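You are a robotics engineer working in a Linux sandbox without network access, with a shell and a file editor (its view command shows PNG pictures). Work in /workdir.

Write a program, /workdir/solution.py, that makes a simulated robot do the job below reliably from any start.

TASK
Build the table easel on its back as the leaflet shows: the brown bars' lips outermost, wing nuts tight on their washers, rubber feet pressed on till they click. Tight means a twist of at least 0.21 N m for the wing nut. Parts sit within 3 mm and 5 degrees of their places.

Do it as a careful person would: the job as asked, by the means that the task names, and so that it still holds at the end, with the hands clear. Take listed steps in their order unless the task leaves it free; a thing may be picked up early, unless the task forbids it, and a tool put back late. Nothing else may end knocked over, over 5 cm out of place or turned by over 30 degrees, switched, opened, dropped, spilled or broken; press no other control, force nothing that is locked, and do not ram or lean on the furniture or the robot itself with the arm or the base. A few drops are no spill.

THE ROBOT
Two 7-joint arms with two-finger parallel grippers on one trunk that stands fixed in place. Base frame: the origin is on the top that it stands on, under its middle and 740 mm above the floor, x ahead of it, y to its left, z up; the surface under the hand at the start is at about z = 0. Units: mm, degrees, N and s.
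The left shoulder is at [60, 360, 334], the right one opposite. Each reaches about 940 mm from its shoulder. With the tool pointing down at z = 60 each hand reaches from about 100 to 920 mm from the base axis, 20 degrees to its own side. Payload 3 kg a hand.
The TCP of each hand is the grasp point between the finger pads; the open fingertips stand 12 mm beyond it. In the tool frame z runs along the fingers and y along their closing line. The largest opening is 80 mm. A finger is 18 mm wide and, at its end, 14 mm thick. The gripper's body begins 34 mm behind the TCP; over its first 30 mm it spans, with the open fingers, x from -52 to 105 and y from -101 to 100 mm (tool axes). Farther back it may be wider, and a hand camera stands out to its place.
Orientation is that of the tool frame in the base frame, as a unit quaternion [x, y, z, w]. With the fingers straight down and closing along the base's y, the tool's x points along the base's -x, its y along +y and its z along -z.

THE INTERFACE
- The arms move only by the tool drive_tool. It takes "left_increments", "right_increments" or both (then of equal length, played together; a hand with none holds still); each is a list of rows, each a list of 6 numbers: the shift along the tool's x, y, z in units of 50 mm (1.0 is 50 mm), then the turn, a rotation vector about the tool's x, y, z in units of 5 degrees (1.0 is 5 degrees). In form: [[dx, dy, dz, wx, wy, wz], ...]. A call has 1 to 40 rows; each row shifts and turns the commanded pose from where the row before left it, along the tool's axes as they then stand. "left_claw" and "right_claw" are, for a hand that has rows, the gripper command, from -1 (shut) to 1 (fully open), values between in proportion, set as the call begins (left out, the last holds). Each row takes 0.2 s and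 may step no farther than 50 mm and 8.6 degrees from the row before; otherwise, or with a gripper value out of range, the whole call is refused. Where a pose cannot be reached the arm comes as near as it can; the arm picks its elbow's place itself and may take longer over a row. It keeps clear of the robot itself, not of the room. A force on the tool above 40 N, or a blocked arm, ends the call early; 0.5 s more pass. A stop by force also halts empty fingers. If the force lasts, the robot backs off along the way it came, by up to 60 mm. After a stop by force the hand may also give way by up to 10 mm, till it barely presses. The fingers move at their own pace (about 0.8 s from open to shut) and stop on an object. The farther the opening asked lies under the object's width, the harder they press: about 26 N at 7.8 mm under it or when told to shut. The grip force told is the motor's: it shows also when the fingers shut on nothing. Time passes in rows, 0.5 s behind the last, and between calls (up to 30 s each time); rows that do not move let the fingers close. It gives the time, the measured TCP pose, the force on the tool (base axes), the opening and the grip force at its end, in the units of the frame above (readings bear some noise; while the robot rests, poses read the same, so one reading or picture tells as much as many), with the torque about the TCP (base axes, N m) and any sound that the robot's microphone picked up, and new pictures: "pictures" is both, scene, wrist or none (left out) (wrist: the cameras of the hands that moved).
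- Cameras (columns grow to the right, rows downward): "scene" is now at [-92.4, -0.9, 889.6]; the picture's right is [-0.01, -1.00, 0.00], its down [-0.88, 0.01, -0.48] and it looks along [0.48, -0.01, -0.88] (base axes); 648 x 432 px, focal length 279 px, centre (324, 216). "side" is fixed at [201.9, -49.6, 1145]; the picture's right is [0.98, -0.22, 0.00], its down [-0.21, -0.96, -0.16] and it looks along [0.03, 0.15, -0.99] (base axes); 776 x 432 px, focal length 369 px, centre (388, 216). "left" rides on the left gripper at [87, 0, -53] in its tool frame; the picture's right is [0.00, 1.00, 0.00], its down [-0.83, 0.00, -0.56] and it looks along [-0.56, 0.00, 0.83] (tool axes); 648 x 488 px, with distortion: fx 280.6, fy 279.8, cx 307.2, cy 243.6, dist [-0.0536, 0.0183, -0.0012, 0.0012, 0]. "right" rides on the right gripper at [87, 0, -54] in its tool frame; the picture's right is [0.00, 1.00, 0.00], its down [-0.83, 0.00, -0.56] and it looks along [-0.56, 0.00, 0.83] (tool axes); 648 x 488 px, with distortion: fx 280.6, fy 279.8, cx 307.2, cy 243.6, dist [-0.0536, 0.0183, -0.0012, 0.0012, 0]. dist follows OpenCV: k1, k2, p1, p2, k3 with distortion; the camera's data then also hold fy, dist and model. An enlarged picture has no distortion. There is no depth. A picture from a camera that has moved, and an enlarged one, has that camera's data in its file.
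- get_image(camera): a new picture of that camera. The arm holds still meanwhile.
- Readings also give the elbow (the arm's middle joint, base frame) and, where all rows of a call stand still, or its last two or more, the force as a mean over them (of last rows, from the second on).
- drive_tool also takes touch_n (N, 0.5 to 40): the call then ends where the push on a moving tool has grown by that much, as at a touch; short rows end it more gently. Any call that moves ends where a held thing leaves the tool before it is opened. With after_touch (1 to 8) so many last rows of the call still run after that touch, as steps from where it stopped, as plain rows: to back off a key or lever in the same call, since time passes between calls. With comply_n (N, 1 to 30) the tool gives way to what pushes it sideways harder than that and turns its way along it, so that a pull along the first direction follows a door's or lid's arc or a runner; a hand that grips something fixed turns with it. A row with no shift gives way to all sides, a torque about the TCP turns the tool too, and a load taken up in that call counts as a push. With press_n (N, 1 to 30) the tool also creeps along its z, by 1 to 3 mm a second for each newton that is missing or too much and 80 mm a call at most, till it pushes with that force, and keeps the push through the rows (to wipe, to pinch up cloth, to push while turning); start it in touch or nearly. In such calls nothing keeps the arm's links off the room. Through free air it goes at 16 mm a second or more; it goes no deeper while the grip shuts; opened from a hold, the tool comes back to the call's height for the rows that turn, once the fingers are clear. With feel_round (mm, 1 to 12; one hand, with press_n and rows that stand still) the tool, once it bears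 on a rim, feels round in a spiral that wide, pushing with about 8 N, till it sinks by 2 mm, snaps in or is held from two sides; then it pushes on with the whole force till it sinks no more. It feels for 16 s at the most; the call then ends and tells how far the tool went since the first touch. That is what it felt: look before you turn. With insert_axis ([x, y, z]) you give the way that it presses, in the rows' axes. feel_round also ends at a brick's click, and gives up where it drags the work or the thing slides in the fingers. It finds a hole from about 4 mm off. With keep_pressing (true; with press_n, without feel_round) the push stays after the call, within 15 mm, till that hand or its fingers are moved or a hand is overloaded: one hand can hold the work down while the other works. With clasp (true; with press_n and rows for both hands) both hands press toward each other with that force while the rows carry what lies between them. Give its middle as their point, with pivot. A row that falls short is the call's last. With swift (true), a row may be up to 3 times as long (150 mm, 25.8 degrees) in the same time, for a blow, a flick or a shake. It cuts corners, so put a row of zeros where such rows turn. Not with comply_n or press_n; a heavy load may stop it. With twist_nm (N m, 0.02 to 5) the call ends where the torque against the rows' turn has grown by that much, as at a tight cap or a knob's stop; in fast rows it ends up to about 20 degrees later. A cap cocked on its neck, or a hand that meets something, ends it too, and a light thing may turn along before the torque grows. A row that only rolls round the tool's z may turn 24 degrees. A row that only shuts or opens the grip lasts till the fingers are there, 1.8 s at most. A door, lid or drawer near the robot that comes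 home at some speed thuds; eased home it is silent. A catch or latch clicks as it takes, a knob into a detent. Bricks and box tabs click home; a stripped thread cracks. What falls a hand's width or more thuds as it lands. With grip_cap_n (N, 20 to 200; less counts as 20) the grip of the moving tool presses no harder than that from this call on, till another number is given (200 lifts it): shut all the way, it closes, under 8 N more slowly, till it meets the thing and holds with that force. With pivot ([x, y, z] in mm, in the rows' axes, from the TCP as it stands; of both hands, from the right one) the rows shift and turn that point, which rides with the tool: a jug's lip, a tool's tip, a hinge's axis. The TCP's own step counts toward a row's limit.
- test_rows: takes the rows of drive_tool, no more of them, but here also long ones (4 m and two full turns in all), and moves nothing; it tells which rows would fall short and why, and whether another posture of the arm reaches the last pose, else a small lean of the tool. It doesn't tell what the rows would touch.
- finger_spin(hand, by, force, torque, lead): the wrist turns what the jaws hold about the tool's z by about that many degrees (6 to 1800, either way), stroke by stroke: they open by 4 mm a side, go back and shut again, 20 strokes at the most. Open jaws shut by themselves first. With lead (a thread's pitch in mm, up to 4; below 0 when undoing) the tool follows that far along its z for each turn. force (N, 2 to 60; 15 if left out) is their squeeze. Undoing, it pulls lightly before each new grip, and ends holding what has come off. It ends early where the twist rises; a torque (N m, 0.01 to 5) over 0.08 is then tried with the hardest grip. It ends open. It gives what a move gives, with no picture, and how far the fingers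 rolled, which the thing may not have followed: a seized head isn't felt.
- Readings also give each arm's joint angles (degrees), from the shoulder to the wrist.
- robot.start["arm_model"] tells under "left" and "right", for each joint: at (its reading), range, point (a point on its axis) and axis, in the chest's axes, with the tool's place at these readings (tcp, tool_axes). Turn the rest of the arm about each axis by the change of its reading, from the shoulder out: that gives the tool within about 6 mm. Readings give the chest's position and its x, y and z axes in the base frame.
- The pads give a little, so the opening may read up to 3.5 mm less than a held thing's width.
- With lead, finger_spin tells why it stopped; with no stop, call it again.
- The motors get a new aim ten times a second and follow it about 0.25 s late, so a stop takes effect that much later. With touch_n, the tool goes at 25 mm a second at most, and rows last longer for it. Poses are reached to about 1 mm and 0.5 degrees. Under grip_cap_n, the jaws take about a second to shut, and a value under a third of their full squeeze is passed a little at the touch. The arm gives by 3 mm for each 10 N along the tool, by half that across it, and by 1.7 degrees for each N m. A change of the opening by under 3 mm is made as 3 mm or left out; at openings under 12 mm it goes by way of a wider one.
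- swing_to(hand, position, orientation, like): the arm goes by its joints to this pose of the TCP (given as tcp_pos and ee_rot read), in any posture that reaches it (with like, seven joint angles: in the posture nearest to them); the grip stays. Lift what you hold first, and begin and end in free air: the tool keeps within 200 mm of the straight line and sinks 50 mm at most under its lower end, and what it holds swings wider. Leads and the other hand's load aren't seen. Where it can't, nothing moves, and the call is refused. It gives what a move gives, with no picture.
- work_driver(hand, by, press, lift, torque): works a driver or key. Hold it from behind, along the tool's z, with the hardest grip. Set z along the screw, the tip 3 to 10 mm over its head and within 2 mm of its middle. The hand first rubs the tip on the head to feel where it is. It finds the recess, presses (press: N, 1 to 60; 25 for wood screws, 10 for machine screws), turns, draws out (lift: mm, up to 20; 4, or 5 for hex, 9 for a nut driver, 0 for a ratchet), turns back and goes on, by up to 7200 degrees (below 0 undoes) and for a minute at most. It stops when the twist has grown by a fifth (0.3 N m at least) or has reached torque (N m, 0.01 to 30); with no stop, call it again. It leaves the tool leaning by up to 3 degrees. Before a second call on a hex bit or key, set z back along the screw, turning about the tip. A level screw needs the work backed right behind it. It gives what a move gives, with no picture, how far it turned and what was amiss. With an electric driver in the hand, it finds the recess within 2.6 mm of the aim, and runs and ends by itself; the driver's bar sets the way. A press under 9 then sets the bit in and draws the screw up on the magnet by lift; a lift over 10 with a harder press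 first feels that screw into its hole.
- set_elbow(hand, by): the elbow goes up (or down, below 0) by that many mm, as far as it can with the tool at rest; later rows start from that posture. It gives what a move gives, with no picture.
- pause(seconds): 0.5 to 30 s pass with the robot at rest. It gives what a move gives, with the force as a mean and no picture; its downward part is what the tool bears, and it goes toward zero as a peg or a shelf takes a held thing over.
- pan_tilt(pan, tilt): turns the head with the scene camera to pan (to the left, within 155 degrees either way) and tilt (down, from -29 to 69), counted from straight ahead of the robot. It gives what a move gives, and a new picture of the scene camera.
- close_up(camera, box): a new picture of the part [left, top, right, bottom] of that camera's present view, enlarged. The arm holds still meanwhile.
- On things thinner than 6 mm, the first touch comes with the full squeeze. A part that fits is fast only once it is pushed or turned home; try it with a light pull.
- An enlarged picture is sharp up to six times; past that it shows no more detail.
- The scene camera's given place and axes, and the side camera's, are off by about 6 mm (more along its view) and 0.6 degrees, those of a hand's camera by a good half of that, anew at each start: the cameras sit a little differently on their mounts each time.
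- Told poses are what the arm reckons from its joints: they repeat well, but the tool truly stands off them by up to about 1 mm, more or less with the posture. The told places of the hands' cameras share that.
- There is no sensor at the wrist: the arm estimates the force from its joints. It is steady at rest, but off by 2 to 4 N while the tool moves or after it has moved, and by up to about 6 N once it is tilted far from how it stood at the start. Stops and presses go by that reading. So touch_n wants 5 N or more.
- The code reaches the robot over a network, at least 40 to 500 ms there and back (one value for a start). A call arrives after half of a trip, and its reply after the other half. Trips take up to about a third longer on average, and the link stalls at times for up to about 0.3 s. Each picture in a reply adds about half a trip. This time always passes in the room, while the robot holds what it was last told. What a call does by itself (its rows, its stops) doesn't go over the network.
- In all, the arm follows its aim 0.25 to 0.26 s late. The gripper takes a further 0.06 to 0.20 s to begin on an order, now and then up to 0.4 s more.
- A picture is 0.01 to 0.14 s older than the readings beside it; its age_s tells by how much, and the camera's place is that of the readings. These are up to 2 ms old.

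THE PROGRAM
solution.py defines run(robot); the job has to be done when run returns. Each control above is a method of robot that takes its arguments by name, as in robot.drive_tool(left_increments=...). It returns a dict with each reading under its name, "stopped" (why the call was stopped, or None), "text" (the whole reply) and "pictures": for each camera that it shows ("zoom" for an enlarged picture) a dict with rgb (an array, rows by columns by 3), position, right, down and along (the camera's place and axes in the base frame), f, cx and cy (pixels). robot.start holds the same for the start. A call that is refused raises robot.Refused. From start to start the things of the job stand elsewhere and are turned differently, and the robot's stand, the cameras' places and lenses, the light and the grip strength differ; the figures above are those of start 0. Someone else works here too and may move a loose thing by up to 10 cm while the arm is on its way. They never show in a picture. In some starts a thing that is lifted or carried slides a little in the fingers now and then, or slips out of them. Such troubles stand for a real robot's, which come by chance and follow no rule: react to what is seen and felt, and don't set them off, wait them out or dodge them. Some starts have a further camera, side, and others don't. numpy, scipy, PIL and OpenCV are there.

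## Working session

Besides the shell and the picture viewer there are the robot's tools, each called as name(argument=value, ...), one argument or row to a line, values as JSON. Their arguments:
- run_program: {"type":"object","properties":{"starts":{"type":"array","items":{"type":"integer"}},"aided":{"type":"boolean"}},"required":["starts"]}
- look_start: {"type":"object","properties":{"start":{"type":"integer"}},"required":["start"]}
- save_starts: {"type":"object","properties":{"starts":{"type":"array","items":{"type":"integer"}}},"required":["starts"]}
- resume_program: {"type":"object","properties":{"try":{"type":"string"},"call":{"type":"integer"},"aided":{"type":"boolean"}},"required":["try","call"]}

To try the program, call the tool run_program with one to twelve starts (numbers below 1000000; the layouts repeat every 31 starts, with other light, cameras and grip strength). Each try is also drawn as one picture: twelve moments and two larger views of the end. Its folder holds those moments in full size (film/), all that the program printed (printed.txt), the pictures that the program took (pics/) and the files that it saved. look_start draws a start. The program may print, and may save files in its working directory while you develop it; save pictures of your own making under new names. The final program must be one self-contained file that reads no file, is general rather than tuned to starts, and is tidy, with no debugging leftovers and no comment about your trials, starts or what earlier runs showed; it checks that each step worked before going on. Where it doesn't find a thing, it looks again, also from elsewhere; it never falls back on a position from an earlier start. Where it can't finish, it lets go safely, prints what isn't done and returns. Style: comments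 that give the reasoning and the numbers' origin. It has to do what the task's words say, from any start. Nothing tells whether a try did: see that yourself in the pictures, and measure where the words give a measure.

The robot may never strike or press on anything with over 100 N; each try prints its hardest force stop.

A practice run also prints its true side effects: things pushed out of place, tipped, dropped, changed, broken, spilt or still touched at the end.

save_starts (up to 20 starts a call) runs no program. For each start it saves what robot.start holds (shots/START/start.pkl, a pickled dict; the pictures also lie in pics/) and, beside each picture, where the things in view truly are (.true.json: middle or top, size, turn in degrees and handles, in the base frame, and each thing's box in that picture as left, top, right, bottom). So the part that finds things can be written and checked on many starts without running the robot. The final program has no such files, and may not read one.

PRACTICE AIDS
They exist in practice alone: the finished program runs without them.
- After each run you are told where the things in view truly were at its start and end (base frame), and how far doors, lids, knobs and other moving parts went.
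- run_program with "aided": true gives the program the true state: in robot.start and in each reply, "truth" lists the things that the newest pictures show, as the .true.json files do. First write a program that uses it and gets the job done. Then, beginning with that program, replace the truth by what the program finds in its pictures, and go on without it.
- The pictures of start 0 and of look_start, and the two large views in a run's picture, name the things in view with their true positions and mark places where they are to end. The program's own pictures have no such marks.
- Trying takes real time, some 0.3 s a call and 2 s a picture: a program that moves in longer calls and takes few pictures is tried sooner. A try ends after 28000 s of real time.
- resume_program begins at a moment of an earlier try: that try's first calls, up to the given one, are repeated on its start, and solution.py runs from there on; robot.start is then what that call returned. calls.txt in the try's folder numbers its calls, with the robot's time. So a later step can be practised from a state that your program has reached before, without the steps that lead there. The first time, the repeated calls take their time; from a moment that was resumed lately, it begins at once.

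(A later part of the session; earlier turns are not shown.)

```bash
cd /workdir; cat src/a_base.py src/b_arm.py src/c_shapes.py
```

```text
import itertools
from collections import namedtuple
from contextlib import suppress
from functools import lru_cache

import cv2
import numpy as np
from scipy import ndimage
from scipy.optimize import least_squares
from scipy.spatial import ConvexHull
from scipy.spatial.transform import Rotation

HANDS = ("left", "right")
OTHER = {"left": "right", "right": "left"}


class Trouble(Exception):
    """A step did not work. point, if given, is where things may no longer lie as they did."""

    def __init__(self, reason, point=None):
        super().__init__(reason)
        self.point = point


class Stuck(Trouble):
    """An arm did not get to where it was sent."""


# ---------------------------------------------------------------- poses
# A pose is a 4 x 4 matrix; lengths are in mm and angles in degrees.

def shift(x=0.0, y=0.0, z=0.0):
    T = np.eye(4)
    T[:3, 3] = x, y, z
    return T


def turn(axis, angle):
    i, j = {"x": (1, 2), "y": (2, 0), "z": (0, 1)}[axis]
    c, s = np.cos(np.radians(angle)), np.sin(np.radians(angle))
    T = np.eye(4)
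    T[i, i], T[i, j], T[j, i], T[j, j] = c, -s, s, c
    return T


def twist(v):
    """The pose for a shift v[:3] and a rotation vector v[3:]."""
    T = shift(*v[:3])
    T[:3, :3] = Rotation.from_rotvec(v[3:], degrees=True).as_matrix()
    return T


def untwist(T):
    return np.r_[T[:3, 3], Rotation.from_matrix(T[:3, :3]).as_rotvec(degrees=True)]


def inv(T):
    out = np.eye(4)
    out[:3, :3] = T[:3, :3].T
    out[:3, 3] = -T[:3, :3].T @ T[:3, 3]
    return out


def carry(T, points):
    return np.asarray(points, float) @ T[:3, :3].T + T[:3, 3]


def flat(x, y, z=0.0, yaw=0.0):
    return shift(x, y, z) @ turn("z", yaw)


def heading(v):
    return np.degrees(np.arctan2(v[1], v[0]))


def wrap(angle):
    return (angle + 180) % 360 - 180


def norm(v):
    return np.linalg.norm(v, axis=-1)


def down(point, yaw, tilt=0.0):
    """Tool pose with the fingers down and the camera's side toward yaw; tilt raises that side."""
    return flat(*point, yaw) @ turn("x", 180) @ turn("y", tilt)


def raised(T, by):
    return shift(z=by) @ T


def at_least(T, z):
    return raised(T, max(0, z - T[2, 3]))


def lean(T):
    """How far T's z axis is from upright."""
    return np.degrees(np.arccos(np.clip(T[2, 2], -1, 1)))


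def roll_of(T):
    """How far T is turned from upright about its own x."""
    return np.degrees(np.arctan2(T[2, 1], T[2, 2]))


def between(A, B, step, angle):
    """Poses on the straight way from A to B, B included, no farther apart than step and angle."""
    way, spin = B[:3, 3] - A[:3, 3], untwist(inv(A) @ B)[3:]
    count = max(1, int(np.ceil(max(norm(way) / step, norm(spin) / angle) - 1e-6)))
    shares = np.arange(1, count + 1)[:, None] / count
    poses = np.tile(A, (count, 1, 1))
    poses[:, :3, :3] = A[:3, :3] @ Rotation.from_rotvec(shares * spin, degrees=True).as_matrix()
    poses[:, :3, 3] += shares * way
    return list(poses)


# ---------------------------------------------------------------- the arms
# Link lengths and joint ranges are those of robot.start["arm_model"], put in Denavit-Hartenberg
# form (a, d, alpha). A joint reading r stands for the angle SIGN * r + ZERO.

SHOULDER = {"left": np.array([60.0, 360, 334]), "right": np.array([60.0, -360, 334])}
SIGN = {"left": np.array([-1, 1, -1, -1, -1, -1, -1]), "right": np.array([1, 1, 1, -1, 1, -1, 1])}
ZERO = {"left": np.array([0, 0, 0, 0, 0, 180, -45]), "right": np.array([0, 0, 0, 0, 0, 180, 45])}
LINKS = np.array([turn("x", alpha) @ shift(a, 0, d) for a, d, alpha in [
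    (0, 0, 0), (0, 0, -90), (0, 316, 90), (82.5, 0, 90), (-82.5, 384, -90), (0, 0, 90), (88, 0, 90)]])
TOOL = {"left": flat(0, 0, 207, -135), "right": flat(0, 0, 207, 135)}
RANGE = np.array([[-164, 164], [-99, 99], [-164, 164], [-174, -6], [-164, 164], [1, 213], [-164, 164]])

# Balls (x, y, z, radius) that fill the seven links and the hand, each in its own frame.
BALLS = [
    [(0, -70, 0, 58), (0, -30, 0, 60), (0, 0, -70, 60), (0, 0, -120, 60), (0, 0, -170, 60)],
    [(0, 0, 30, 60), (0, 0, 70, 58), (0, -70, 0, 58), (0, -120, 0, 58), (0, -170, 0, 58)],
    [(0, 0, -60, 55), (0, 0, -100, 60), (80, 55, 0, 55), (80, 20, 0, 55)],
    [(0, 0, 20, 55), (0, 0, 55, 55), (-80, 95, 0, 58), (-80, 60, 0, 55)],
    [(0, 0, -260, 56), (0, 0, -220, 55), (0, 50, -180, 42), (0, 80, -130, 30), (0, 88, -80, 30), (0, 35, 0, 50), (0, 78, 0, 50)],
    [(0, 0, 5, 50), (86, 35, 0, 47), (86, -10, 0, 47)],
    [(0, 0, 70, 46), (35, 35, 82, 30), (55, 55, 84, 25)],
    [(0, y, z, 24) for y in (-80, -48, -16, 16, 48, 80) for z in (-54, -86)]
    + [(88, 0, -63, 21), (55, 0, -80, 14), (-40, 0, -62, 23)],
]
BALL_LINK = np.array([i for i, link in enumerate(BALLS) for _ in link])
BALL_AT = np.array([ball for link in BALLS for ball in link], float)
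# What never moves: the two arms' plinths, and the camera's post between them with its clamp.
# To the touch, and to test_rows, a plinth is a drum that is wider than it looks.
DRUM_RADIUS, DRUM_TOP = 100, 160
PLINTHS = np.array([(60 + x, side + y, z, r) for side in (360, -360) for x, y, z, r in [
    (0, 0, 35, 74), (-60, 45, 20, 60), (-60, -45, 20, 60), (-70, 0, 65, 62)]], float)
POST = np.array([(0, 0, 25, 48), (0, 0, 70, 42), (40, 0, 110, 30), (-5, 0, 115, 36), (-70, 0, 120, 38)]
                + [(-10 - 0.25 * rise, 0, 150 + rise, 26) for rise in range(0, 760, 38)], float)


def link_frames(hand, q):
    """Frames of the seven links and of the tool for the postures q: (n, 8, 4, 4)."""
    q = np.radians(np.atleast_2d(q))
    joints = np.zeros(q.shape + (4, 4))
    joints[..., 0, 0] = joints[..., 1, 1] = np.cos(q)
    joints[..., 1, 0] = np.sin(q)
    joints[..., 0, 1] = -joints[..., 1, 0]
    joints[..., 2, 2] = joints[..., 3, 3] = 1
    steps, frames = LINKS @ joints, np.empty((len(q), 8, 4, 4))
    T = shift(*SHOULDER[hand])
    for i in range(7):
        T = frames[:, i] = T @ steps[:, i]
    frames[:, 7] = T @ TOOL[hand]
    return frames


def solve_arm(hand, T):
    """All postures that reach T, in closed form for every third degree of the last joint.

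    The last joint fixes the wrist centre, whose distance from the shoulder gives the elbow's bend;
    the forearm lies square to the sixth axis (two ways), and the shoulder follows (two ways).
    """
    def dot(a, b):
        return (a * b).sum(-1, keepdims=True)

    x7, y7, z7, centre = (T @ inv(TOOL[hand]))[:3].T
    q7 = np.radians(np.repeat(np.arange(-162, 163, 3.0), 4))[:, None]
    wrist_way = np.resize([1, 1, -1, -1], len(q7))[:, None]
    shoulder_way = np.resize([1, -1], len(q7))[:, None]
    x6, z6 = np.cos(q7) * x7 - np.sin(q7) * y7, np.sin(q7) * x7 + np.cos(q7) * y7
    reach = centre - 88 * x6 - SHOULDER[hand]
    upper, fore, offset = 316, 384, 82.5
    a, b = upper * fore - offset ** 2, offset * (upper + fore)
    with np.errstate(invalid="ignore", divide="ignore"):
        spare = dot(reach, reach) - upper ** 2 - fore ** 2 - 2 * offset ** 2
        q4 = -np.arccos(spare / 2 / np.hypot(a, b)) - np.arctan2(b, a)
        s, c = np.sin(q4), np.cos(q4)
        across, along = upper * s + offset * c - offset, upper * c - offset * s + fore
        u, v = dot(x6, reach), -dot(z7, reach)
        q6 = np.arctan2(u, v) + wrist_way * np.arccos(along / np.hypot(u, v))
        z5, x5 = np.sin(q6) * x6 - np.cos(q6) * z7, np.cos(q6) * x6 + np.sin(q6) * z7
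        x4 = (reach - along * z5) / across
        q5 = np.arctan2(dot(x4, z6), dot(x4, x5))
        z3, x3 = s * x4 + c * z5, c * x4 - s * z5
        q2 = shoulder_way * np.arccos(z3[:, 2:])
        q1 = np.arctan2(shoulder_way * z3[:, 1:2], shoulder_way * z3[:, :1])
        x2 = np.c_[np.cos(q2) * np.cos(q1), np.cos(q2) * np.sin(q1), -np.sin(q2)]
        q3 = np.arctan2(dot(x3, np.c_[-np.sin(q1), np.cos(q1), 0 * q1]), dot(x3, x2))
        q = np.degrees(np.c_[q1, q2, q3, q4, q5, q6, q7])
        q[:, 5] = (q[:, 5] + 70) % 360 - 70
    return q[((q >= RANGE[:, 0]) & (q <= RANGE[:, 1])).all(1)]


def glide(hand, q, poses):
    """The postures that rows through these poses lead to: the arm moves its joints the least it can."""
    path = [np.array(q, float)]
    frames = link_frames(hand, q)[0]
    for T in [T for A, B in zip([frames[7]] + list(poses), poses) for T in between(A, B, 25, 8)]:
        for _ in range(6):
            axes, arms = frames[:7, :3, 2], frames[7, :3, 3] - frames[:7, :3, 3]
            J = np.r_[np.cross(axes, arms).T / 200, axes.T]     # 200 mm weigh as much as a radian
            R = T[:3, :3] @ frames[7, :3, :3].T
            miss = np.r_[(T[:3, 3] - frames[7, :3, 3]) / 200, (R - R.T)[[2, 0, 1], [1, 2, 0]] / 2]
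            step = np.degrees(J.T @ np.linalg.solve(J @ J.T + 1e-3 * np.eye(6), miss))
            path.append(path[-1] + step / max(1, abs(step).max() / 10))
            frames = link_frames(hand, path[-1])[0]
            if abs(step).max() < 10 and norm(J @ np.radians(step) - miss) < 0.005:
                break
        else:
            path.append(RANGE[:, 1] + 1.0)      # by a singular posture the joints would race; that counts as out of range
        if ((path[-1] < RANGE[:, 0]) | (path[-1] > RANGE[:, 1])).any():
            break


def awkwardness(q):
    """0 for a plain elbow-up posture; grows with twisted links, a long reach and near the joints' ends."""
    room = np.minimum(q - RANGE[:, 0], RANGE[:, 1] - q)
    wanted = np.array([20, 12, 20, 11, 20, 15, 15])
    return (6 * (np.maximum(0, 1 - room / wanted) ** 2).sum(-1) + (np.maximum(0, q[..., 3] + 95) / 25) ** 2
            + (q[..., 2] / 50) ** 2 + (q[..., 4] / 70) ** 2 + (q[..., 0] / 130) ** 2)


def shakiness(q):
    """A further cost for fine work near singular postures, where the joints race and the tool strays by some mm."""
    frames = link_frames("left", q)
    axes = frames[:, :7, :3, 2]
    J = np.concatenate([np.cross(axes, frames[:, 7:, :3, 3] - frames[:, :7, :3, 3]) / 200, axes], -1)
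    return (np.maximum(0, 0.16 - np.linalg.svd(J, compute_uv=False)[:, -1]) / 0.025) ** 2


def arm_balls(frames):
    """The centres (n, m, 3) of an arm's balls."""
    F = frames[:, BALL_LINK]
    return (F[..., :3, :3] @ BALL_AT[:, :3, None])[..., 0] + F[..., :3, 3]


def off_drums(points):
    beside = np.hypot(points[..., 0] - 60, abs(points[..., 1]) - 360) - DRUM_RADIUS
    return np.where(points[..., 2] > DRUM_TOP, np.hypot(np.maximum(beside, 0), points[..., 2] - DRUM_TOP), beside)


def arms_apart(hand, path, beside):
    """Least distance between an arm in any of these postures and the other in the posture beside."""
    return gap(arm_balls(link_frames(hand, path)), BALL_AT[:, 3], arm_balls(link_frames(OTHER[hand], beside)), BALL_AT[:, 3]).min()


def gap(a, ra, b, rb):
    """Least distance between two sets of balls, for each posture."""
    squares = (a * a).sum(-1)[..., None] + (b * b).sum(-1)[..., None, :] - 2 * a @ np.swapaxes(b, -1, -2)
    return (np.sqrt(np.maximum(squares, 0)) - ra[:, None] - rb).min((-2, -1))


# ---------------------------------------------------------------- the parts
# Sizes are those of the kit, measured in the hand cameras' pictures. Every part has z up and its
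# origin on its underside, midway between its holes.

class Shape:
    """A part as convex solids, with points along the edges that a camera can find.

    solids: (corners, ink), with no ink for mere bulk; rings: (pose, radius, ink within), rims that
    face along the pose's z.
    """

    def __init__(self, solids, rings=()):
        self.solids = [np.array(corners, float) for corners, _ in solids]
        self.inks = [ink for _, ink in solids]
        self.colour = self.inks[0]
        self.corners = np.vstack(self.solids)
        self.middle = (self.corners.min(0) + self.corners.max(0)) / 2
        self.radius = norm(self.corners - self.middle).max()
        self.holes = np.array([T[:3, 3] for T, _, ink in rings if ink == "hole"])
        self.slender = np.ptp(self.corners[:, 0]) > 4 * np.ptp(self.corners[:, 1])
        self.faces, rows = [], []
        for index, corners in enumerate(self.solids):
            hull = ConvexHull(corners)
            self.faces.append(np.unique(hull.equations.round(5), axis=0))
            normal = hull.equations[:, :3]
            for i, j in [(i, j) for i, near in enumerate(hull.neighbors) for j in near if i < j]:
                if self.inks[index] and normal[i] @ normal[j] < 0.9999:
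                    a, b = corners[np.intersect1d(hull.simplices[i], hull.simplices[j])]
                    count = int(min(norm(b - a) / 2, 5) + norm(b - a) / 12 + 0.6)
                    lower, upper = sorted((normal[i], normal[j]), key=lambda face: face[2])
                    rows += [(a + (b - a) * (k + 0.5) / count, (b - a) / norm(b - a), upper, lower,
                              index, self.inks[index]) for k in range(count)]
        for (T, radius, ink), angle in itertools.product(rings, range(0, 360, 15)):
            out, along, up = (T @ turn("z", angle))[:3, :3].T
            rows.append((T[:3, 3] + radius * out, along, up, -out, -1, ink))
        self.point, self.along, self.face_a, self.face_b, self.solid, self.ink = map(np.array, zip(*rows))
        self.brim = (self.face_a[:, 2] > 0.99) & (abs(self.face_b[:, 2]) < 0.01) & (self.ink == "wood")
        self.cloud = np.vstack([self.point, self.corners])

    def at(self, T):
        return [carry(T, solid) for solid in self.solids]

    def resting(self, T=np.eye(4)):
        """The pose in which the part, turned by T, rests on z = 0 with its middle over the origin."""
        return shift(*-carry(T, self.middle)[:2], -carry(T, self.corners)[:, 2].min()) @ T


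def block(x0, x1, y0, y1, z0, z1):
    return list(itertools.product((x0, x1), (y0, y1), (z0, z1)))


def lathe(profile, T=np.eye(4), sides=24):
    """Corners of a round solid about T's z axis; profile lists (radius, height)."""
    angles = np.arange(sides) * 2 * np.pi / sides
    return carry(T, [(r * np.cos(a), r * np.sin(a), z) for r, z in profile for a in angles])


FRAME_TOP, PLY = 14.0, 12.0                 # thickness of the frame, and of the sticks and bars
STUD_TOP, DOWEL_TOP = 50.0, 22.0
BAR_TOP = FRAME_TOP + 2 * PLY
DOWELS = np.array([(-87.5, 0), (87.5, 0)])  # the frame's x runs from the long cross bar to the short one
STUDS = np.array([(-87.5, 75), (-87.5, -75), (87.5, 37), (87.5, -37)])
LEG_SPAN = norm(STUDS[2] - STUDS[0])
PEG_ROOT, PEG_TIP = -LEG_SPAN / 2 - 55, -LEG_SPAN / 2 - 69
WASHER_THICK, NUT_BOSS, FOOT_LONG = 1.6, 8.0, 20.0
BOARD_TOP, PERCH_TOP = 9.0, 17.0
PERCHES = np.array([(x, -48, PERCH_TOP) for x in (-78, -26, 26, 78)])       # where the washers lie on the board
STUD_PROFILE = [(3, 39), (3, STUD_TOP - 1.3), (2, STUD_TOP)]


def drilled(solids, span):
    return Shape(solids, [(shift(side * span / 2, 0, PLY), 3.55, "hole") for side in (1, -1)])


def lipped(half, span, lip_half, lip_top):
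    """A brown bar; its pale lip stands along the edge at +y."""
    return drilled([(block(-half, half, -12, 12, 0, PLY), "wood"),
                    (block(-lip_half, lip_half, 4, 12, PLY, lip_top), "pale")], span)


def wing(side):
    outline = [(5, 1.6), (11, 4), (16.1, 10.3), (15.2, 16), (13.6, 17.7), (9.2, 17.7), (4.7, 8)]
    return [(side * x, y, z) for x, z in outline for y in (-1.5, 1.5)]


SHAPES = {
    "frame": Shape(
        [(block(-99.5, -75.5, -90, 90, 0, FRAME_TOP), "wood"), (block(75.5, 99.5, -52, 52, 0, FRAME_TOP), "wood"),
         (block(-75.5, 75.5, -11, 11, 0, FRAME_TOP), "wood")]
        + [(lathe([(3, FRAME_TOP), (3, DOWEL_TOP)], shift(*d), 12), "hole") for d in DOWELS]
        + [(lathe(STUD_PROFILE, shift(*s), 12), "steel") for s in STUDS]),
    "mast": drilled([(block(-102.5, 162.5, -10, 10, 0, PLY) + block(177.5, 177.5, -5, 5, 0, PLY)[:4], "wood")], 175),
    "leg": drilled([(block(PEG_ROOT, LEG_SPAN / 2 + 18, -9, 9, 0, PLY), "wood"),
                    (lathe([(5, PEG_TIP), (5, PEG_ROOT)], shift(z=PLY / 2) @ turn("y", 90), 16), "wood")], LEG_SPAN),
    "ledge": lipped(92, 150, 45, 32),
    "bar": lipped(54, 74, 12, 24),
    # A washer's flank mirrors what it lies on, so only its top face shows.
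    "washer": Shape([(lathe([(9, WASHER_THICK - 0.05), (9, WASHER_THICK)]), "grey"), (lathe([(4, 0), (4, 1)], sides=4), None)],
                    [(shift(z=WASHER_THICK), 3.3, "rim")]),
    "nut": Shape([(lathe([(6.9, 0), (5.6, NUT_BOSS)]), "brass"), (wing(1), "brass"), (wing(-1), "brass")],
                 [(shift(z=NUT_BOSS), 3.15, "rim")]),
    "foot": Shape([(lathe([(8, 0), (9, FOOT_LONG - 2), (7.7, FOOT_LONG)]), "black")]),     # its mouth is at z = 0
    "board": Shape([(block(-100, 100, -70, 70, 0, BOARD_TOP), "board")]
                   + [(block(x - 5, x + 5, y - 13, y + 13, BOARD_TOP, z), None) for x, y, z in PERCHES]),
    "stud": Shape([(lathe(STUD_PROFILE, sides=16), "steel")], [(shift(z=STUD_TOP), 2, "rim")]),
}
STICKS = ("mast", "leg", "ledge", "bar")
WOOD = ("frame",) + STICKS
SMALL = ("washer", "nut", "foot")
KIT = {"frame": 1, "board": 1, "mast": 1, "leg": 2, "ledge": 1, "bar": 1, "washer": 4, "nut": 4, "foot": 2}
# The ways in which a loose part can lie, the plain one first.
RESTS = {**dict.fromkeys(("frame", "board", "washer"), [np.eye(4)]),
         **dict.fromkeys(("mast", "leg"), [np.eye(4), turn("x", 90)]),
         "ledge": [turn("x", roll) for roll in (0, -90, 90, 129)], "bar": [turn("x", roll) for roll in (0, -90, 90, 143)],
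         "nut": [np.eye(4), turn("x", 114), turn("y", 47)],
         "foot": [np.eye(4), turn("y", 87), turn("y", 180)]}
TENT = np.array(block(0, 193, -210, 210, 0, 0)[::2] + [(130, y, 265) for y in (-210, 210)])    # a leaflet, stood up


def hand_solids(opening):
    """The pads, the fingers' shanks and the hand's body in the tool frame, a little oversize."""
    solids = [block(-20, 20, -102, 102, -100, -33)]
    for side in (1, -1):
        inner = opening / 2 - 0.4
        pad = block(-9.6, 9.6, inner, inner + 15, -7.5, 12.5)
        shank = block(-9.6, 9.6, inner + 6, inner + 15.5, -7, -6) + block(-11.5, 11.5, inner + 10, inner + 27, -36, -22)
        solids += [np.array(pad) * (1, side, 1), np.array(shank) * (1, side, 1)]
    return [np.array(solid, float) for solid in solids]
```

```bash
cd /workdir; cat src/d_view.py src/e_space.py
```

```text
# ---------------------------------------------------------------- pictures

def ramp(value, low, high):
    return np.clip((value - low) / (high - low), 0, 1)


def disc(radius):
    return cv2.getStructuringElement(cv2.MORPH_ELLIPSE, (2 * int(radius) + 1,) * 2)


def stencil(shape, outlines, grow=0):
    """A mask with the hull of each set of (row, column) points filled in."""
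    mask = np.zeros(shape, np.uint8)
    for points in outlines:
        hull = cv2.convexHull((np.clip(points[:, ::-1], -1e4, 1e4) * 8).round().astype(np.int32))
        cv2.fillConvexPoly(mask, hull, 1, shift=3)
    return cv2.dilate(mask, disc(grow)) if grow else mask


def sample(image, pixels):
    grid = np.asarray(pixels, np.float32).reshape(len(pixels), -1, 2)
    found = cv2.remap(np.asarray(image, np.float32), grid, None, cv2.INTER_LINEAR, borderMode=cv2.BORDER_REPLICATE)
    return found.reshape(np.shape(pixels)[:-1] + image.shape[2:])


def tints(rgb):
    """Red and blue against green, as logarithms, so that shade does not change them."""
    log = np.log(rgb + 8.0)
    return log[..., 0] - log[..., 1], log[..., 2] - log[..., 1], log[..., 1]


def mat_colour(rgb):
    """The tints of the green mat in this camera: the yardstick for its colour cast."""
    red, blue, light = tints(cv2.blur(rgb, (5, 5)).astype(np.float32))
    green = (red + blue < -0.15) & (red < -0.04) & (blue < 0.03)
    if green.mean() < 0.03:
        return None
    return np.array([np.median(tint[green]) for tint in (red, blue, light)])


MOUNT = shift(86.65, 0, -53) @ turn("y", -34.18) @ turn("z", 90)       # where a hand's camera is told to sit


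class View:
    """An enlarged picture from a hand's camera, with the camera's pose and the hand that hides part of it."""

    def __init__(self, picture, tcp, opening, mount, mat, load):
        self.rgb = picture["rgb"][..., :3].astype(np.float32)
        self.size = np.array(self.rgb.shape[1::-1])
        # The camera's data count from a pixel's corner, OpenCV from its middle.
        self.f, self.centre = picture["f"], np.array([picture["cx"], picture["cy"]]) - 0.5
        # The camera's axes are given in more digits than the tool's; its place strays from the tool's by 1 mm.
        self.tool = shift(*tcp)
        axes = np.c_[picture["right"], picture["down"], picture["along"]]
        self.tool[:3, :3] = Rotation.from_matrix(axes @ MOUNT[:3, :3].T).as_matrix()
        self.T, self.opening, self.mat = self.tool @ mount, opening, mat
        self.hide(load)
        self.known, self.screens = [], []   # the wood that is known to lie there; the faces of solids that may be in front
        self.blob = None                    # points on the table that outline what is sought
        self.inked = lru_cache(None)(lambda name: self.ink(cv2.GaussianBlur(self.rgb, (0, 0), 0.8), name))

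    def hide(self, load):
        """Say what the hand holds, if that counts as in the way."""
        self.hiders = [carry(self.tool, solid) for solid in hand_solids(self.opening) + (load.solids if load else [])]

    def project(self, points):
        p = carry(inv(self.T), points)
        return p[..., :2] / np.maximum(p[..., 2:], 1) * self.f + self.centre

    def ground(self, pixels, z):
        """Where the rays through these pixels meet the level z."""
        slope = (np.asarray(pixels, float) - self.centre) / self.f
        rays = np.concatenate([slope, np.ones_like(slope[..., :1])], -1) @ self.T[:3, :3].T
        return self.T[:3, 3] + rays * (z - self.T[2, 3]) / np.minimum(rays[..., 2:], -1e-3)

    def inside(self, pixels, margin=2):
        return ((pixels >= margin) & (pixels <= self.size - 1 - margin)).all(-1)

    def ink(self, rgb, name):
        """How surely (0 to 1) each colour is of this kind, judged against the mat's."""
        red, blue, light = (tint - base for tint, base in zip(tints(rgb), self.mat))
        warmth = red - blue
        if name in ("wood", "brass"):       # both have far more red than blue, but brass is yellower
            yellow = ramp(-red - blue, -0.12, 0.08)
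            return ramp(warmth, 0.25, 0.45) * (yellow if name == "brass" else 1 - yellow)
        if name == "warm":                  # brass from afar, blurred with the blue board
            return ramp(warmth, 0.1, 0.3)
        if name == "mat":
            return ramp(-red, -0.2, -0.1) * ramp(-abs(blue), -0.25, -0.15)
        if name == "board":
            return ramp(-warmth, 0.2, 0.35)
        if name == "black":
            return ramp(red, 0.06, 0.16) * ramp(-abs(warmth - 0.05), -0.32, -0.2) * ramp(-light, 0.1, 0.35)
        # Steel is neutral, and brighter than the mat unless it mirrors the hand; "grey" allows for that.
        neutral = ramp(red, 0.02, 0.12) * ramp(-abs(warmth), -0.32, -0.2)
        return neutral * (ramp(light, -0.1, 0.15) if name == "steel" else ramp(light, -0.9, -0.6))

    def paint(self, solids, grow=0):
        """The mask of these convex solids (corners in the base frame)."""
        return stencil(self.size[::-1], [self.project(corners)[:, ::-1] for corners in solids], grow)


def hidden(eye, points, faces):
    """Which points lie behind or within the convex solid with these faces, as seen from eye."""
    at_eye = faces[:, :3] @ eye + faces[:, 3]
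    rate = (points - eye) @ faces[:, :3].T
    with np.errstate(divide="ignore", invalid="ignore"):
        crossing = -at_eye / rate
    enters = np.where(rate < 0, crossing, 0).max(1)
    leaves = np.where(rate > 0, crossing, 1).min(1)
    return np.minimum(leaves, 1) > enters


def find_edges(view, shape, T, reach):
    """Look across each visible edge of the shape at T, up to reach mm either way.

    Gives the numbers of the shape's points, the pixels where their edges were found, the edges' normals in the
    picture, the mm for each pixel there, and a weight from 0 to 1 for each find.
    """
    eye = carry(inv(T), view.T[:3, 3])
    sight = eye - shape.point
    front_a, front_b = (sight * shape.face_a).sum(1) > 0, (sight * shape.face_b).sum(1) > 0
    ring = shape.solid < 0
    # Besides the outline, a flat top shows against its own flanks, which get less light.
    crease = shape.brim & front_a & front_b
    keep = np.flatnonzero(np.where(ring, front_a, front_a != front_b) | crease)
    points = carry(T, shape.point[keep])
    pixels = view.project(points)
    scale = carry(inv(view.T), points)[:, 2] / view.f
    seen = view.inside(pixels, 4) & (scale > 0)
    for index, faces in enumerate(shape.faces):
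        own = (shape.solid[keep] == index) | (ring[keep] & (index == 0))
        seen &= own | ~hidden(eye, shape.point[keep], faces + (0, 0, 0, -0.15))
    for faces in [ConvexHull(corners).equations for corners in view.hiders] + view.screens:
        seen &= ~hidden(view.T[:3, 3], points, faces)
    keep, points, pixels, scale = keep[seen], points[seen], pixels[seen], scale[seen]
    if len(keep) < 3:
        return keep[:0], pixels[:0], pixels[:0], scale[:0], scale[:0]
    along = view.project(points + 0.1 * shape.along[keep] @ T[:3, :3].T) - pixels
    along /= norm(along)[:, None] + 1e-9
    normal = along[:, ::-1] * (1, -1)
    level = (ring | shape.brim)[keep]
    outward = np.where(level[:, None], shape.face_b[keep], shape.face_a[keep] + shape.face_b[keep])
    outward = view.project(points + 0.1 * outward @ T[:3, :3].T) - pixels
    normal *= np.sign((normal * outward).sum(1) + 1e-12)[:, None]

    stride = np.maximum(reach / scale / 12, 0.6)[:, None]
    steps = np.arange(-15, 16)
    lines = pixels[:, None] + (steps * stride)[..., None] * normal[:, None]
    profile = sum(sample(view.rgb, lines + k * (stride * along)[:, None]) for k in (-1.2, 0, 1.2)) / 3
    before, after = profile[:, :-6], profile[:, 6:]
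    contrast = norm(profile[:, 4:-2] - profile[:, 2:-4]) / (norm(profile[:, 3:-3]) + 60)
    # The part's own colour should end at its edge; a hole is darker than what surrounds it.
    darker = np.log((before.sum(-1) + 30) / (after.sum(-1) + 30))
    right_way = np.full(contrast.shape, 0.5)
    for ink in set(shape.ink[keep]) - {"rim"}:
        rows = shape.ink[keep] == ink
        if ink == "hole":
            right_way[rows] = ramp(np.where(ring[keep][rows, None], darker[rows], -darker[rows]), 0, 0.3)
        elif ink == "pale":
            right_way[rows] = view.ink(before[rows], "wood") * np.maximum(ramp(darker[rows], 0, 0.3), 1 - view.ink(after[rows], "wood"))
        else:
            own = view.ink(before[rows], ink)
            ends = np.maximum(own - view.ink(after[rows], ink), 0) * ~crease[keep][rows, None]
            right_way[rows] = np.maximum(ends, own * ramp(darker[rows], 0, 0.4) * shape.brim[keep][rows, None])
    distance = abs(steps[3:-3]) * stride * scale[:, None] / np.maximum(reach, 1.5 * scale[:, None])
    merit = np.sqrt(contrast) * (0.1 + right_way) * np.exp(-distance ** 2 / 2) * (distance <= 1.01)
    rows = np.arange(len(keep))
    best = np.clip(merit.argmax(1), 1, merit.shape[1] - 2)
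    for _ in range(2):
        best = np.clip(best - 1 + contrast[rows[:, None], best[:, None] + (-1, 0, 1)].argmax(1), 1, merit.shape[1] - 2)
    low, mid, high = (contrast[rows, best + k] for k in (-1, 0, 1))
    offset = steps[3:-3][best] + np.clip((high - low) / np.maximum(2 * (2 * mid - low - high), 1e-6), -0.5, 0.5)
    weight = ramp(mid, 0.015, 0.06) * (0.1 + 0.9 * ramp(right_way[rows, best], 0, 0.5))
    return keep, pixels + offset[:, None] * stride * normal, normal, scale, weight


ON_TABLE = np.array([30, 30, 0, 0, 0, 30.0])


def fit(view, shape, T, give=ON_TABLE, reaches=(5, 3, 1.5, 0.8), axes=np.eye(3)):
    """Move the shape from T till its edges lie on the picture's.

    give: how far it may be off along and about the axes (mm, degrees; 0 holds it).
    Gives the pose, and the share of its visible edges that were found in place.
    """
    start, change = T, np.zeros(6)
    pivot = shift(*T[:3, 3])
    pivot[:3, :3] = axes

    def moved(v):
        return pivot @ twist(v) @ inv(pivot) @ start

    for reach in reaches:
        seen, found, normal, scale, weight = find_edges(view, shape, T, reach)
        if len(seen) < 8:
            return T, 0.0

        def miss(v):
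            return ((view.project(carry(moved(v), shape.point[seen])) - found) * normal).sum(1) * scale

        error = miss(change)
        slope = np.stack([(miss(change + 0.01 * unit) - error) / 0.01 * size if size else 0 * error
                          for unit, size in zip(np.eye(6), give)], 1)
        now = np.divide(change, give, out=np.zeros(6), where=np.array(give) > 0)
        step = np.zeros(6)
        for width in (1.0, 0.6, 0.4, 0.4):
            # Neighbouring edge points err alike, so each counts as uncertain by 0.4 mm.
            trust = weight / (1 + ((error + slope @ step) / np.maximum(width * reach / 2, scale / 2)) ** 2) ** 2 / 0.4 ** 2
            step = -np.linalg.solve((slope.T * trust) @ slope + np.eye(6), (slope.T * trust) @ error + now)
        change = change + step * give
        T = moved(change)
    in_place = ramp(weight, 0, 0.6) * (abs(error + slope @ step) < np.maximum(0.6, 1.1 * scale))
    # A stick's long sides fit wherever it is along its length, so its ends and holes have to fit as well.
    across = shape.slender & (abs(shape.along[seen, 0]) < 0.75)
    return T, float(min(in_place.mean(), in_place[across].mean() + 0.15 if across.sum() > 5 else 1))


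# Straight edges of the pad at +y that its camera sees, as (one end, other end, way out of the pad), with
# y counted from the gripping face: two borders with the finger's white shell, and the pad's two ends.
PAD_EDGES = np.array([[(8.6, 9.65, 9), (9, 9.5, -4), (0, 1, 0)], [(7, 8.1, -5.7), (-7, 8.1, -5.7), (0, 1, 0)],
                      [(7.9, 2, 10.67), (7.9, 6.5, 10.67), (0, 0, 1)], [(-8.8, 2, -5.17), (-8.8, 6, -5.25), (0, 0, -1)]])


def seat_camera(views):
    """How a hand's camera truly sits, from pictures of its own pads; and the share of their edges found."""
    def edges(view):
        lines = PAD_EDGES + np.outer((1, 1, 0), (0, view.opening / 2, 0))
        a, b, out = np.concatenate([lines, lines * (1, -1, 1)]).repeat(8, 0).transpose(1, 0, 2)
        points = a + (b - a) * np.resize(np.linspace(0, 1, 8), len(a))[:, None]
        return [carry(inv(MOUNT), p) for p in (points, points + 0.01 * (b - a), points + out)]

    def pixels(view, points):
        return points[..., :2] / points[..., 2:] * view.f + view.centre

    # First the shift that has dark within the edges and light beyond them.
    ticks = np.arange(-9, 9.1, 0.75)
    trials = np.array(list(itertools.product(ticks, ticks, 2 * ticks)))
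    points, _, out = (p[::2] - trials[:, None] for p in edges(views[0]))
    light = np.log(views[0].rgb.sum(-1) + 30)
    step = sample(light, pixels(views[0], out)) - sample(light, pixels(views[0], 2 * points - out))
    change = np.r_[trials[np.minimum(step, 0.6).mean(1).argmax()], 0, 0, 0]
    for reach in (2, 1.2, 0.8):
        finds, weights = [], []
        for view in views:
            points = edges(view)
            at, along, out = (pixels(view, carry(inv(twist(change)), p)) for p in points)
            normal = (along - at)[:, ::-1] * (1, -1) / norm(along - at)[:, None]
            normal *= np.sign((normal * (out - at)).sum(1))[:, None]
            scale = points[0][:, 2:] / view.f
            steps = np.linspace(-reach, reach, 25) / scale
            profile = sample(view.rgb, at[:, None] + steps[..., None] * normal[:, None]).sum(-1)
            rise = ndimage.gaussian_filter1d(profile, 1.2, order=1, mode="nearest")
            peak = np.maximum(rise - 0.6 * rise.max(1, keepdims=True), 1e-9)
            found = at + ((peak * steps).sum(1) / peak.sum(1))[:, None] * normal
            finds.append((view, points[0], found, normal * scale))
            weights.append(ramp(rise.max(1) * 12 / reach, 20, 60) * view.inside(at, 5))

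        def misses(v):
            return np.array([((pixels(view, carry(inv(twist(v)), points)) - found) * normal).sum(1)
                             for view, points, found, normal in finds])

        # The camera may be off by several mm but only 0.25 degrees; an edge point is sure to 0.25 mm.
        change = least_squares(lambda v: np.r_[(misses(v) * weights).ravel() / 0.25, v / (9, 9, 9, 0.25, 0.25, 0.25)],
                               change, loss="soft_l1").x
    return MOUNT @ twist(change), float(np.mean((abs(misses(change)) < 0.25) & (np.array(weights) > 0.3)))


def slide(image, inside, beside, blind=0):
    """Where the mask inside best covers the image's ink while the mask beside stays off it: score, cell.

    A blind cell counts as a fair match on both sides, so that what is seen decides.
    """
    within, around = image * (1 - blind) + 0.6 * blind, image * (1 - blind) + 0.05 * blind
    kernel = np.dstack([inside / max(inside.sum(), 1), beside / -max(float(beside.sum()), 1)])
    scores = cv2.matchTemplate(np.dstack([within, around]).astype(np.float32), kernel.astype(np.float32), cv2.TM_CCORR)
    return float(scores.max()), np.array(np.unravel_index(scores.argmax(), scores.shape))


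def spot(view, shape, poses, reach):
    """Slide the shape's outline, in each pose, up to reach mm over the table. Gives (score, pose) for each."""
    level = carry(poses[0], shape.corners)[:, 2].mean()
    shadows = np.array([view.ground(view.project(carry(T, shape.corners)), level)[:, :2] for T in poses])
    low, high = shadows.min((0, 1)), shadows.max((0, 1))
    cell = max((high - low).max() / 80, reach / 100)
    size, spare = ((high - low) / cell).astype(int) + 10, int(reach / cell)
    grid = np.dstack([*np.indices(size + 2 * spare) - 5 - spare, np.zeros(size + 2 * spare)]) * cell + (*low, level)
    pixels = view.project(grid)
    width = (int(np.clip(np.median(norm(pixels[1:] - pixels[:-1])), 1, 15)),) * 2
    image = sample(cv2.blur(view.inked(shape.colour), width), pixels)
    blind = (~view.inside(pixels) | (sample(view.paint(view.hiders), pixels) > 0)).astype(np.float32)
    if shape.colour == "wood":      # an end may lie under the robot's white plinth, behind a leaflet or on other wood
        blind = np.maximum(blind, sample(np.maximum(cv2.blur(view.inked("steel"), width), view.paint(view.known)), pixels))
    if view.blob is not None:       # a neighbour of the same colour counts for less
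        image *= 0.55 + 0.45 * stencil(image.shape, [(view.blob[:, :2] - grid[0, 0, :2]) / cell], 4 / cell)
    found = []
    for T, shadow in zip(poses, shadows):
        inside = stencil(size, np.split((shadow - low) / cell + 5, np.cumsum([len(s) for s in shape.solids])[:-1]))
        score, at = slide(image, inside, cv2.dilate(inside, disc(3)) - inside, blind)
        found.append((score, shift(*(at - spare) * cell) @ T))
    return found


def bedded(shape, T, beds):
    """A stick's pose once it has settled on the map of heights beds, where its middle is lowest."""
    way = flat(*carry(T, shape.middle)[:2], 0, heading(T[:, 0]))
    x = np.linspace(-1, 1, 60) * (shape.radius - 8)
    under = beds.height(carry(way, np.outer(x, (1, 0, 0))))
    rise, pitch = min(((under + np.tan(np.radians(pitch)) * x).max() + abs(pitch) / 100, pitch) for pitch in np.arange(-20, 20.1, 0.5))
    return way @ shift(z=rise) @ turn("y", pitch) @ shape.resting(turn("x", roll_of(T)))


def refine(view, shape, T, give):
    """As fit, from a rough pose; a stick is tried from three places along its length, and may lean if it is off the mat."""
    size = min(shape.radius / 8, 5)
    if shape.slender and carry(T, shape.middle)[2] > carry(shape.resting(turn("x", roll_of(T))), shape.middle)[2] + 1:
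        give = give + (0, 0, 2, 1, 1, 0)
    return max((fit(view, shape, T @ shift(x), give, (size, size * 0.6, size * 0.4, 0.7))
                for x in ((0, -6, 6) if shape.slender else (0,))), key=lambda fitted: fitted[1])


Sighting = namedtuple("Sighting", "score kind T")


def identify(view, shapes, point, reach, beds):
    """Which of the shapes (by kind) best explains the picture near point (on what it rests on), and how it lies.

    The score is 1 for a flawless match.
    """
    best = Sighting(0, None, None)
    for rank, (kind, shape) in itertools.product(range(4), shapes.items()):
        if rank >= len(RESTS[kind]) or (rank and kind in WOOD and best.score > 0.76):
            continue
        rest = shape.resting(RESTS[kind][rank])
        round_ = kind in ("washer", "foot") and lean(rest) % 180 < 1
        yaws = np.arange(0, 360, 360 if round_ else 3 if shape.radius > 40 else 10)
        found = spot(view, shape, [flat(*point, yaw) @ rest for yaw in yaws], reach)
        scores = np.array([score for score, _ in found])
        # Many parts have nearly the same outline end for end; their edges and holes decide.
        for index in {scores.argmax(), (scores - (abs(wrap(yaws - yaws[scores.argmax()])) < 150)).argmax()}:
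            outline, T = found[index]
            if outline > max(0.35, 2 * best.score - 1):
                for _ in range(2 * shape.slender):
                    if abs(bedded(shape, T, beds) - T).max() > 0.5:
                        outline, T = spot(view, shape, [bedded(shape, T, beds)], 20)[0]
                T, support = refine(view, shape, T, ON_TABLE * (1, 1, 1, 1, 1, not round_))
                note("   try", kind, round(lean(rest)), "%.2f %.2f" % (outline, support), level=2)  #DBG
                best = max(best, Sighting((outline + support) / 2, kind, T), key=lambda s: s.score)
    return best


# The ink by which a part of each colour is noticed: on the mat or the board, and on wood.
CLUE_INKS = {"board": ("board", None), "wood": ("wood", None), "brass": ("warm", "brass"), "black": ("black", "black"), "grey": ("steel", "steel")}


def clues(view, known, beds, strays):
    """Blobs of a part's colour, other than the known solids: (colour, mask), largest first.

    They lie on the mat or the board; those of the colours in strays also on the solids in beds.
    """
    masked, wood = view.paint(known, 3) | view.paint(view.hiders, 4), view.paint(beds, 3)
    ground = np.maximum(view.inked("mat"), view.inked("board"))
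    found = []
    for colour, (ink, ink_on_wood) in CLUE_INKS.items():
        on_wood = view.inked(ink_on_wood) if ink_on_wood and colour in strays else 0
        mask = cv2.morphologyEx((np.where(wood, on_wood, view.inked(ink)) > 0.5) * (1 - masked), cv2.MORPH_OPEN, disc(1))
        labels, _ = ndimage.label(mask, np.ones((3, 3)))
        for index in np.flatnonzero(np.bincount(labels.ravel())[1:] >= 14) + 1:
            blob = (labels == index).astype(np.uint8)
            around = (cv2.dilate(blob, disc(5)) > cv2.dilate(blob, disc(2))) & ((masked | wood) == 0)
            if wood[blob > 0].any() or (around.any() and ground[around].mean() > 0.55):
                found.append((colour, blob))
    return sorted(found, key=lambda clue: -int(clue[1].sum()))


# ---------------------------------------------------------------- free space

MAP_CORNER, MAP_SIZE = np.array([-150, -1100]), np.array([1000, 2200])     # the table, in cells of 1 mm
MOST_AWKWARD = 5.5
# path lists the postures on the way through the poses; slack is how far they cut into the arms' usual distances;
# mate, where both arms work together, lists the other arm's postures.
Plan = namedtuple("Plan", "hand poses path cost slack mate", defaults=[0, None])


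def skin(x0, x1, y0, y1, z0, z1, step):
    """Points all over a box."""
    ticks = [np.linspace(a, b, int(np.ceil((b - a) / step)) + 1) for a, b in ((x0, x1), (y0, y1), (z0, z1))]
    points = np.stack(np.meshgrid(*ticks), -1).reshape(-1, 3)
    return points[((points == (x0, y0, z0)) | (points == (x1, y1, z1))).any(1)]


@lru_cache(None)
def hand_points(opening):
    """Points on the fingers, the hand's body, the box behind it and the camera, in the tool frame."""
    points = [skin(-20, 20, -102, 102, -90, -33, 11), skin(-53, -20, -26, 26, -80, -44, 12),
              skin(66, 91, -23, 23, -80, -48, 12), skin(91, 105, -23, 23, -85, -66, 12)]
    for side in (1, -1):
        inner = opening / 2
        finger = [skin(-9, 9, inner, inner + 14, -6, 12, 4.7), skin(-10, 10, inner + 8, inner + 20, -21, -13, 8),
                  skin(-11, 11, inner + 10, inner + 27, -33, -22, 8)]
        points += [part * (1, side, 1) for part in finger]
    return np.vstack(points)


def outward(T):
    """The level direction from the nearer plinth toward T."""
    way = (T[:3, 3] - SHOULDER["left" if T[1, 3] > 0 else "right"]) * (1, 1, 0)
    return way / norm(way)


def parked(hand):
    """Where an idle hand waits: high, and out on its own side."""
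    side = 1 if hand == "left" else -1
    return down((330, 590 * side, 400), 180 + 40 * side, 20)


@lru_cache(None)
def parked_posture(hand):
    q = solve_arm(hand, parked(hand))
    return q[awkwardness(q).argmin()]


class Space:
    """The room as the arms must respect it: a map of heights for what is low, faces for what is tall.

    Under a map of heights a hand that is clear somewhere is clear all the way up from there, so
    hands come and go straight up and down.
    """

    def __init__(self, heights=None, tall=()):
        self.heights = np.zeros(MAP_SIZE, np.uint8) if heights is None else heights
        self.tall = list(tall)

    def plus(self, solids, margin=1):
        heights = self.heights.copy()
        for corners in solids:
            cells = corners[:, :2] - MAP_CORNER
            low = np.clip(cells.min(0) - margin - 2, 0, MAP_SIZE - 1).astype(int)
            high = np.clip(cells.max(0) + margin + 3, low + 1, MAP_SIZE).astype(int)
            top = np.uint8(np.clip(np.ceil(corners[:, 2].max() - 0.01), 0, 255))
            window = heights[low[0]:high[0], low[1]:high[1]]
            np.maximum(window, stencil(window.shape, [cells - low], margin) * top, out=window)
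        return Space(heights, self.tall)

    def height(self, points):
        cells = np.clip((points[..., :2] - MAP_CORNER + 0.5).astype(int), 0, MAP_SIZE - 1)
        return self.heights[cells[..., 0], cells[..., 1]]

    def off_tall(self, points):
        """How far, at least, each point is from all tall things. The drums' places are sure, so they need 6 mm less room."""
        apart = off_drums(points) + 6
        for faces in self.tall:
            apart = np.minimum(apart, (points @ faces[:, :3].T + faces[:, 3]).max(-1))
        return apart

    def headroom(self, poses, points, margin=10):
        """For each pose, how high these points of it stand over what is under them; -1000 by a tall thing."""
        poses = np.reshape(poses, (-1, 4, 4))
        placed = points @ poses[:, :3, :3].transpose(0, 2, 1) + poses[:, None, :3, 3]
        room = (placed[..., 2] - self.height(placed)).min(1)
        return np.where(self.off_tall(placed).min(1) > margin, room, -1e3)

    def admits(self, hand, q, beside=None, slack=0):
        """Which postures keep the arm off itself, the other arm (in the posture beside) and the room.

        The gaps are those from which on the robot's own guard lets an arm pass; a little nearer it still may.
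        """
        q = np.atleast_2d(q)
        balls, radii = arm_balls(link_frames(hand, q)), BALL_AT[:, 3]
        other = arm_balls(link_frames(OTHER[hand], parked_posture(OTHER[hand]) if beside is None else beside))
        root, moving, outer, links = BALL_LINK < 2, BALL_LINK > 1, BALL_LINK > 3, (BALL_LINK > 1) & (BALL_LINK < 7)
        return (((q >= RANGE[:, 0]) & (q <= RANGE[:, 1])).all(1)
                & (gap(balls[:, outer], radii[outer], balls[:, root], radii[root]) > 24 - slack)
                & ((off_drums(balls[:, moving]) - radii[moving]).min(1) > 10 - slack)
                & (gap(balls[:, moving], radii[moving], POST[:, :3], POST[:, 3]) > 12 - slack)
                & (gap(balls[:, moving], radii[moving], other, radii) > 44 - slack)
                & ((self.off_tall(balls[:, links]) - radii[links]).min(1) > 12 - min(slack, 4))
                & ((balls[:, links, 2] - radii[links] - self.height(balls[:, links])).min(1) > 15 - min(slack, 4)))

    def postures(self, hand, T, beside=None, slack=0):
        """Up to five admitted postures that reach T, plainest first and no two alike."""
        q = solve_arm(hand, T)
        q = q[awkwardness(q) < MOST_AWKWARD]
        cost = awkwardness(q) + shakiness(q)
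        q = q[cost.argsort()][:(cost < MOST_AWKWARD).sum()]
        unlike = []
        while len(q) and len(unlike) < 14:
            unlike.append(q[0])
            q = q[abs(q - q[0]).max(1) > 11]
        return np.array(unlike)[self.admits(hand, unlike, beside, slack)][:5] if unlike else q

    def takes(self, tool, opening):
        """Whether there is room for a hand."""
        return self.headroom(tool, hand_points(round(opening)))[0] > -0.1

    def plan(self, hand, poses, key=-1, beside=None, slack=0):
        """A plan for rows through these poses, with the posture chosen at poses[key]; or None."""
        key %= len(poses)
        best = None
        for start in self.postures(hand, poses[key], beside, slack):
            if best and best.cost < awkwardness(start) + shakiness(start)[0] + 0.7:
                break
            path = np.vstack([glide(hand, start, poses[:key][::-1])[::-1], glide(hand, start, poses[key + 1:])])
            cost = (awkwardness(path) + shakiness(path)).max()
            if cost < (best.cost if best else MOST_AWKWARD) and self.admits(hand, path, beside, slack).all():
                best = Plan(hand, list(poses), path, cost, slack)
        return best
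```

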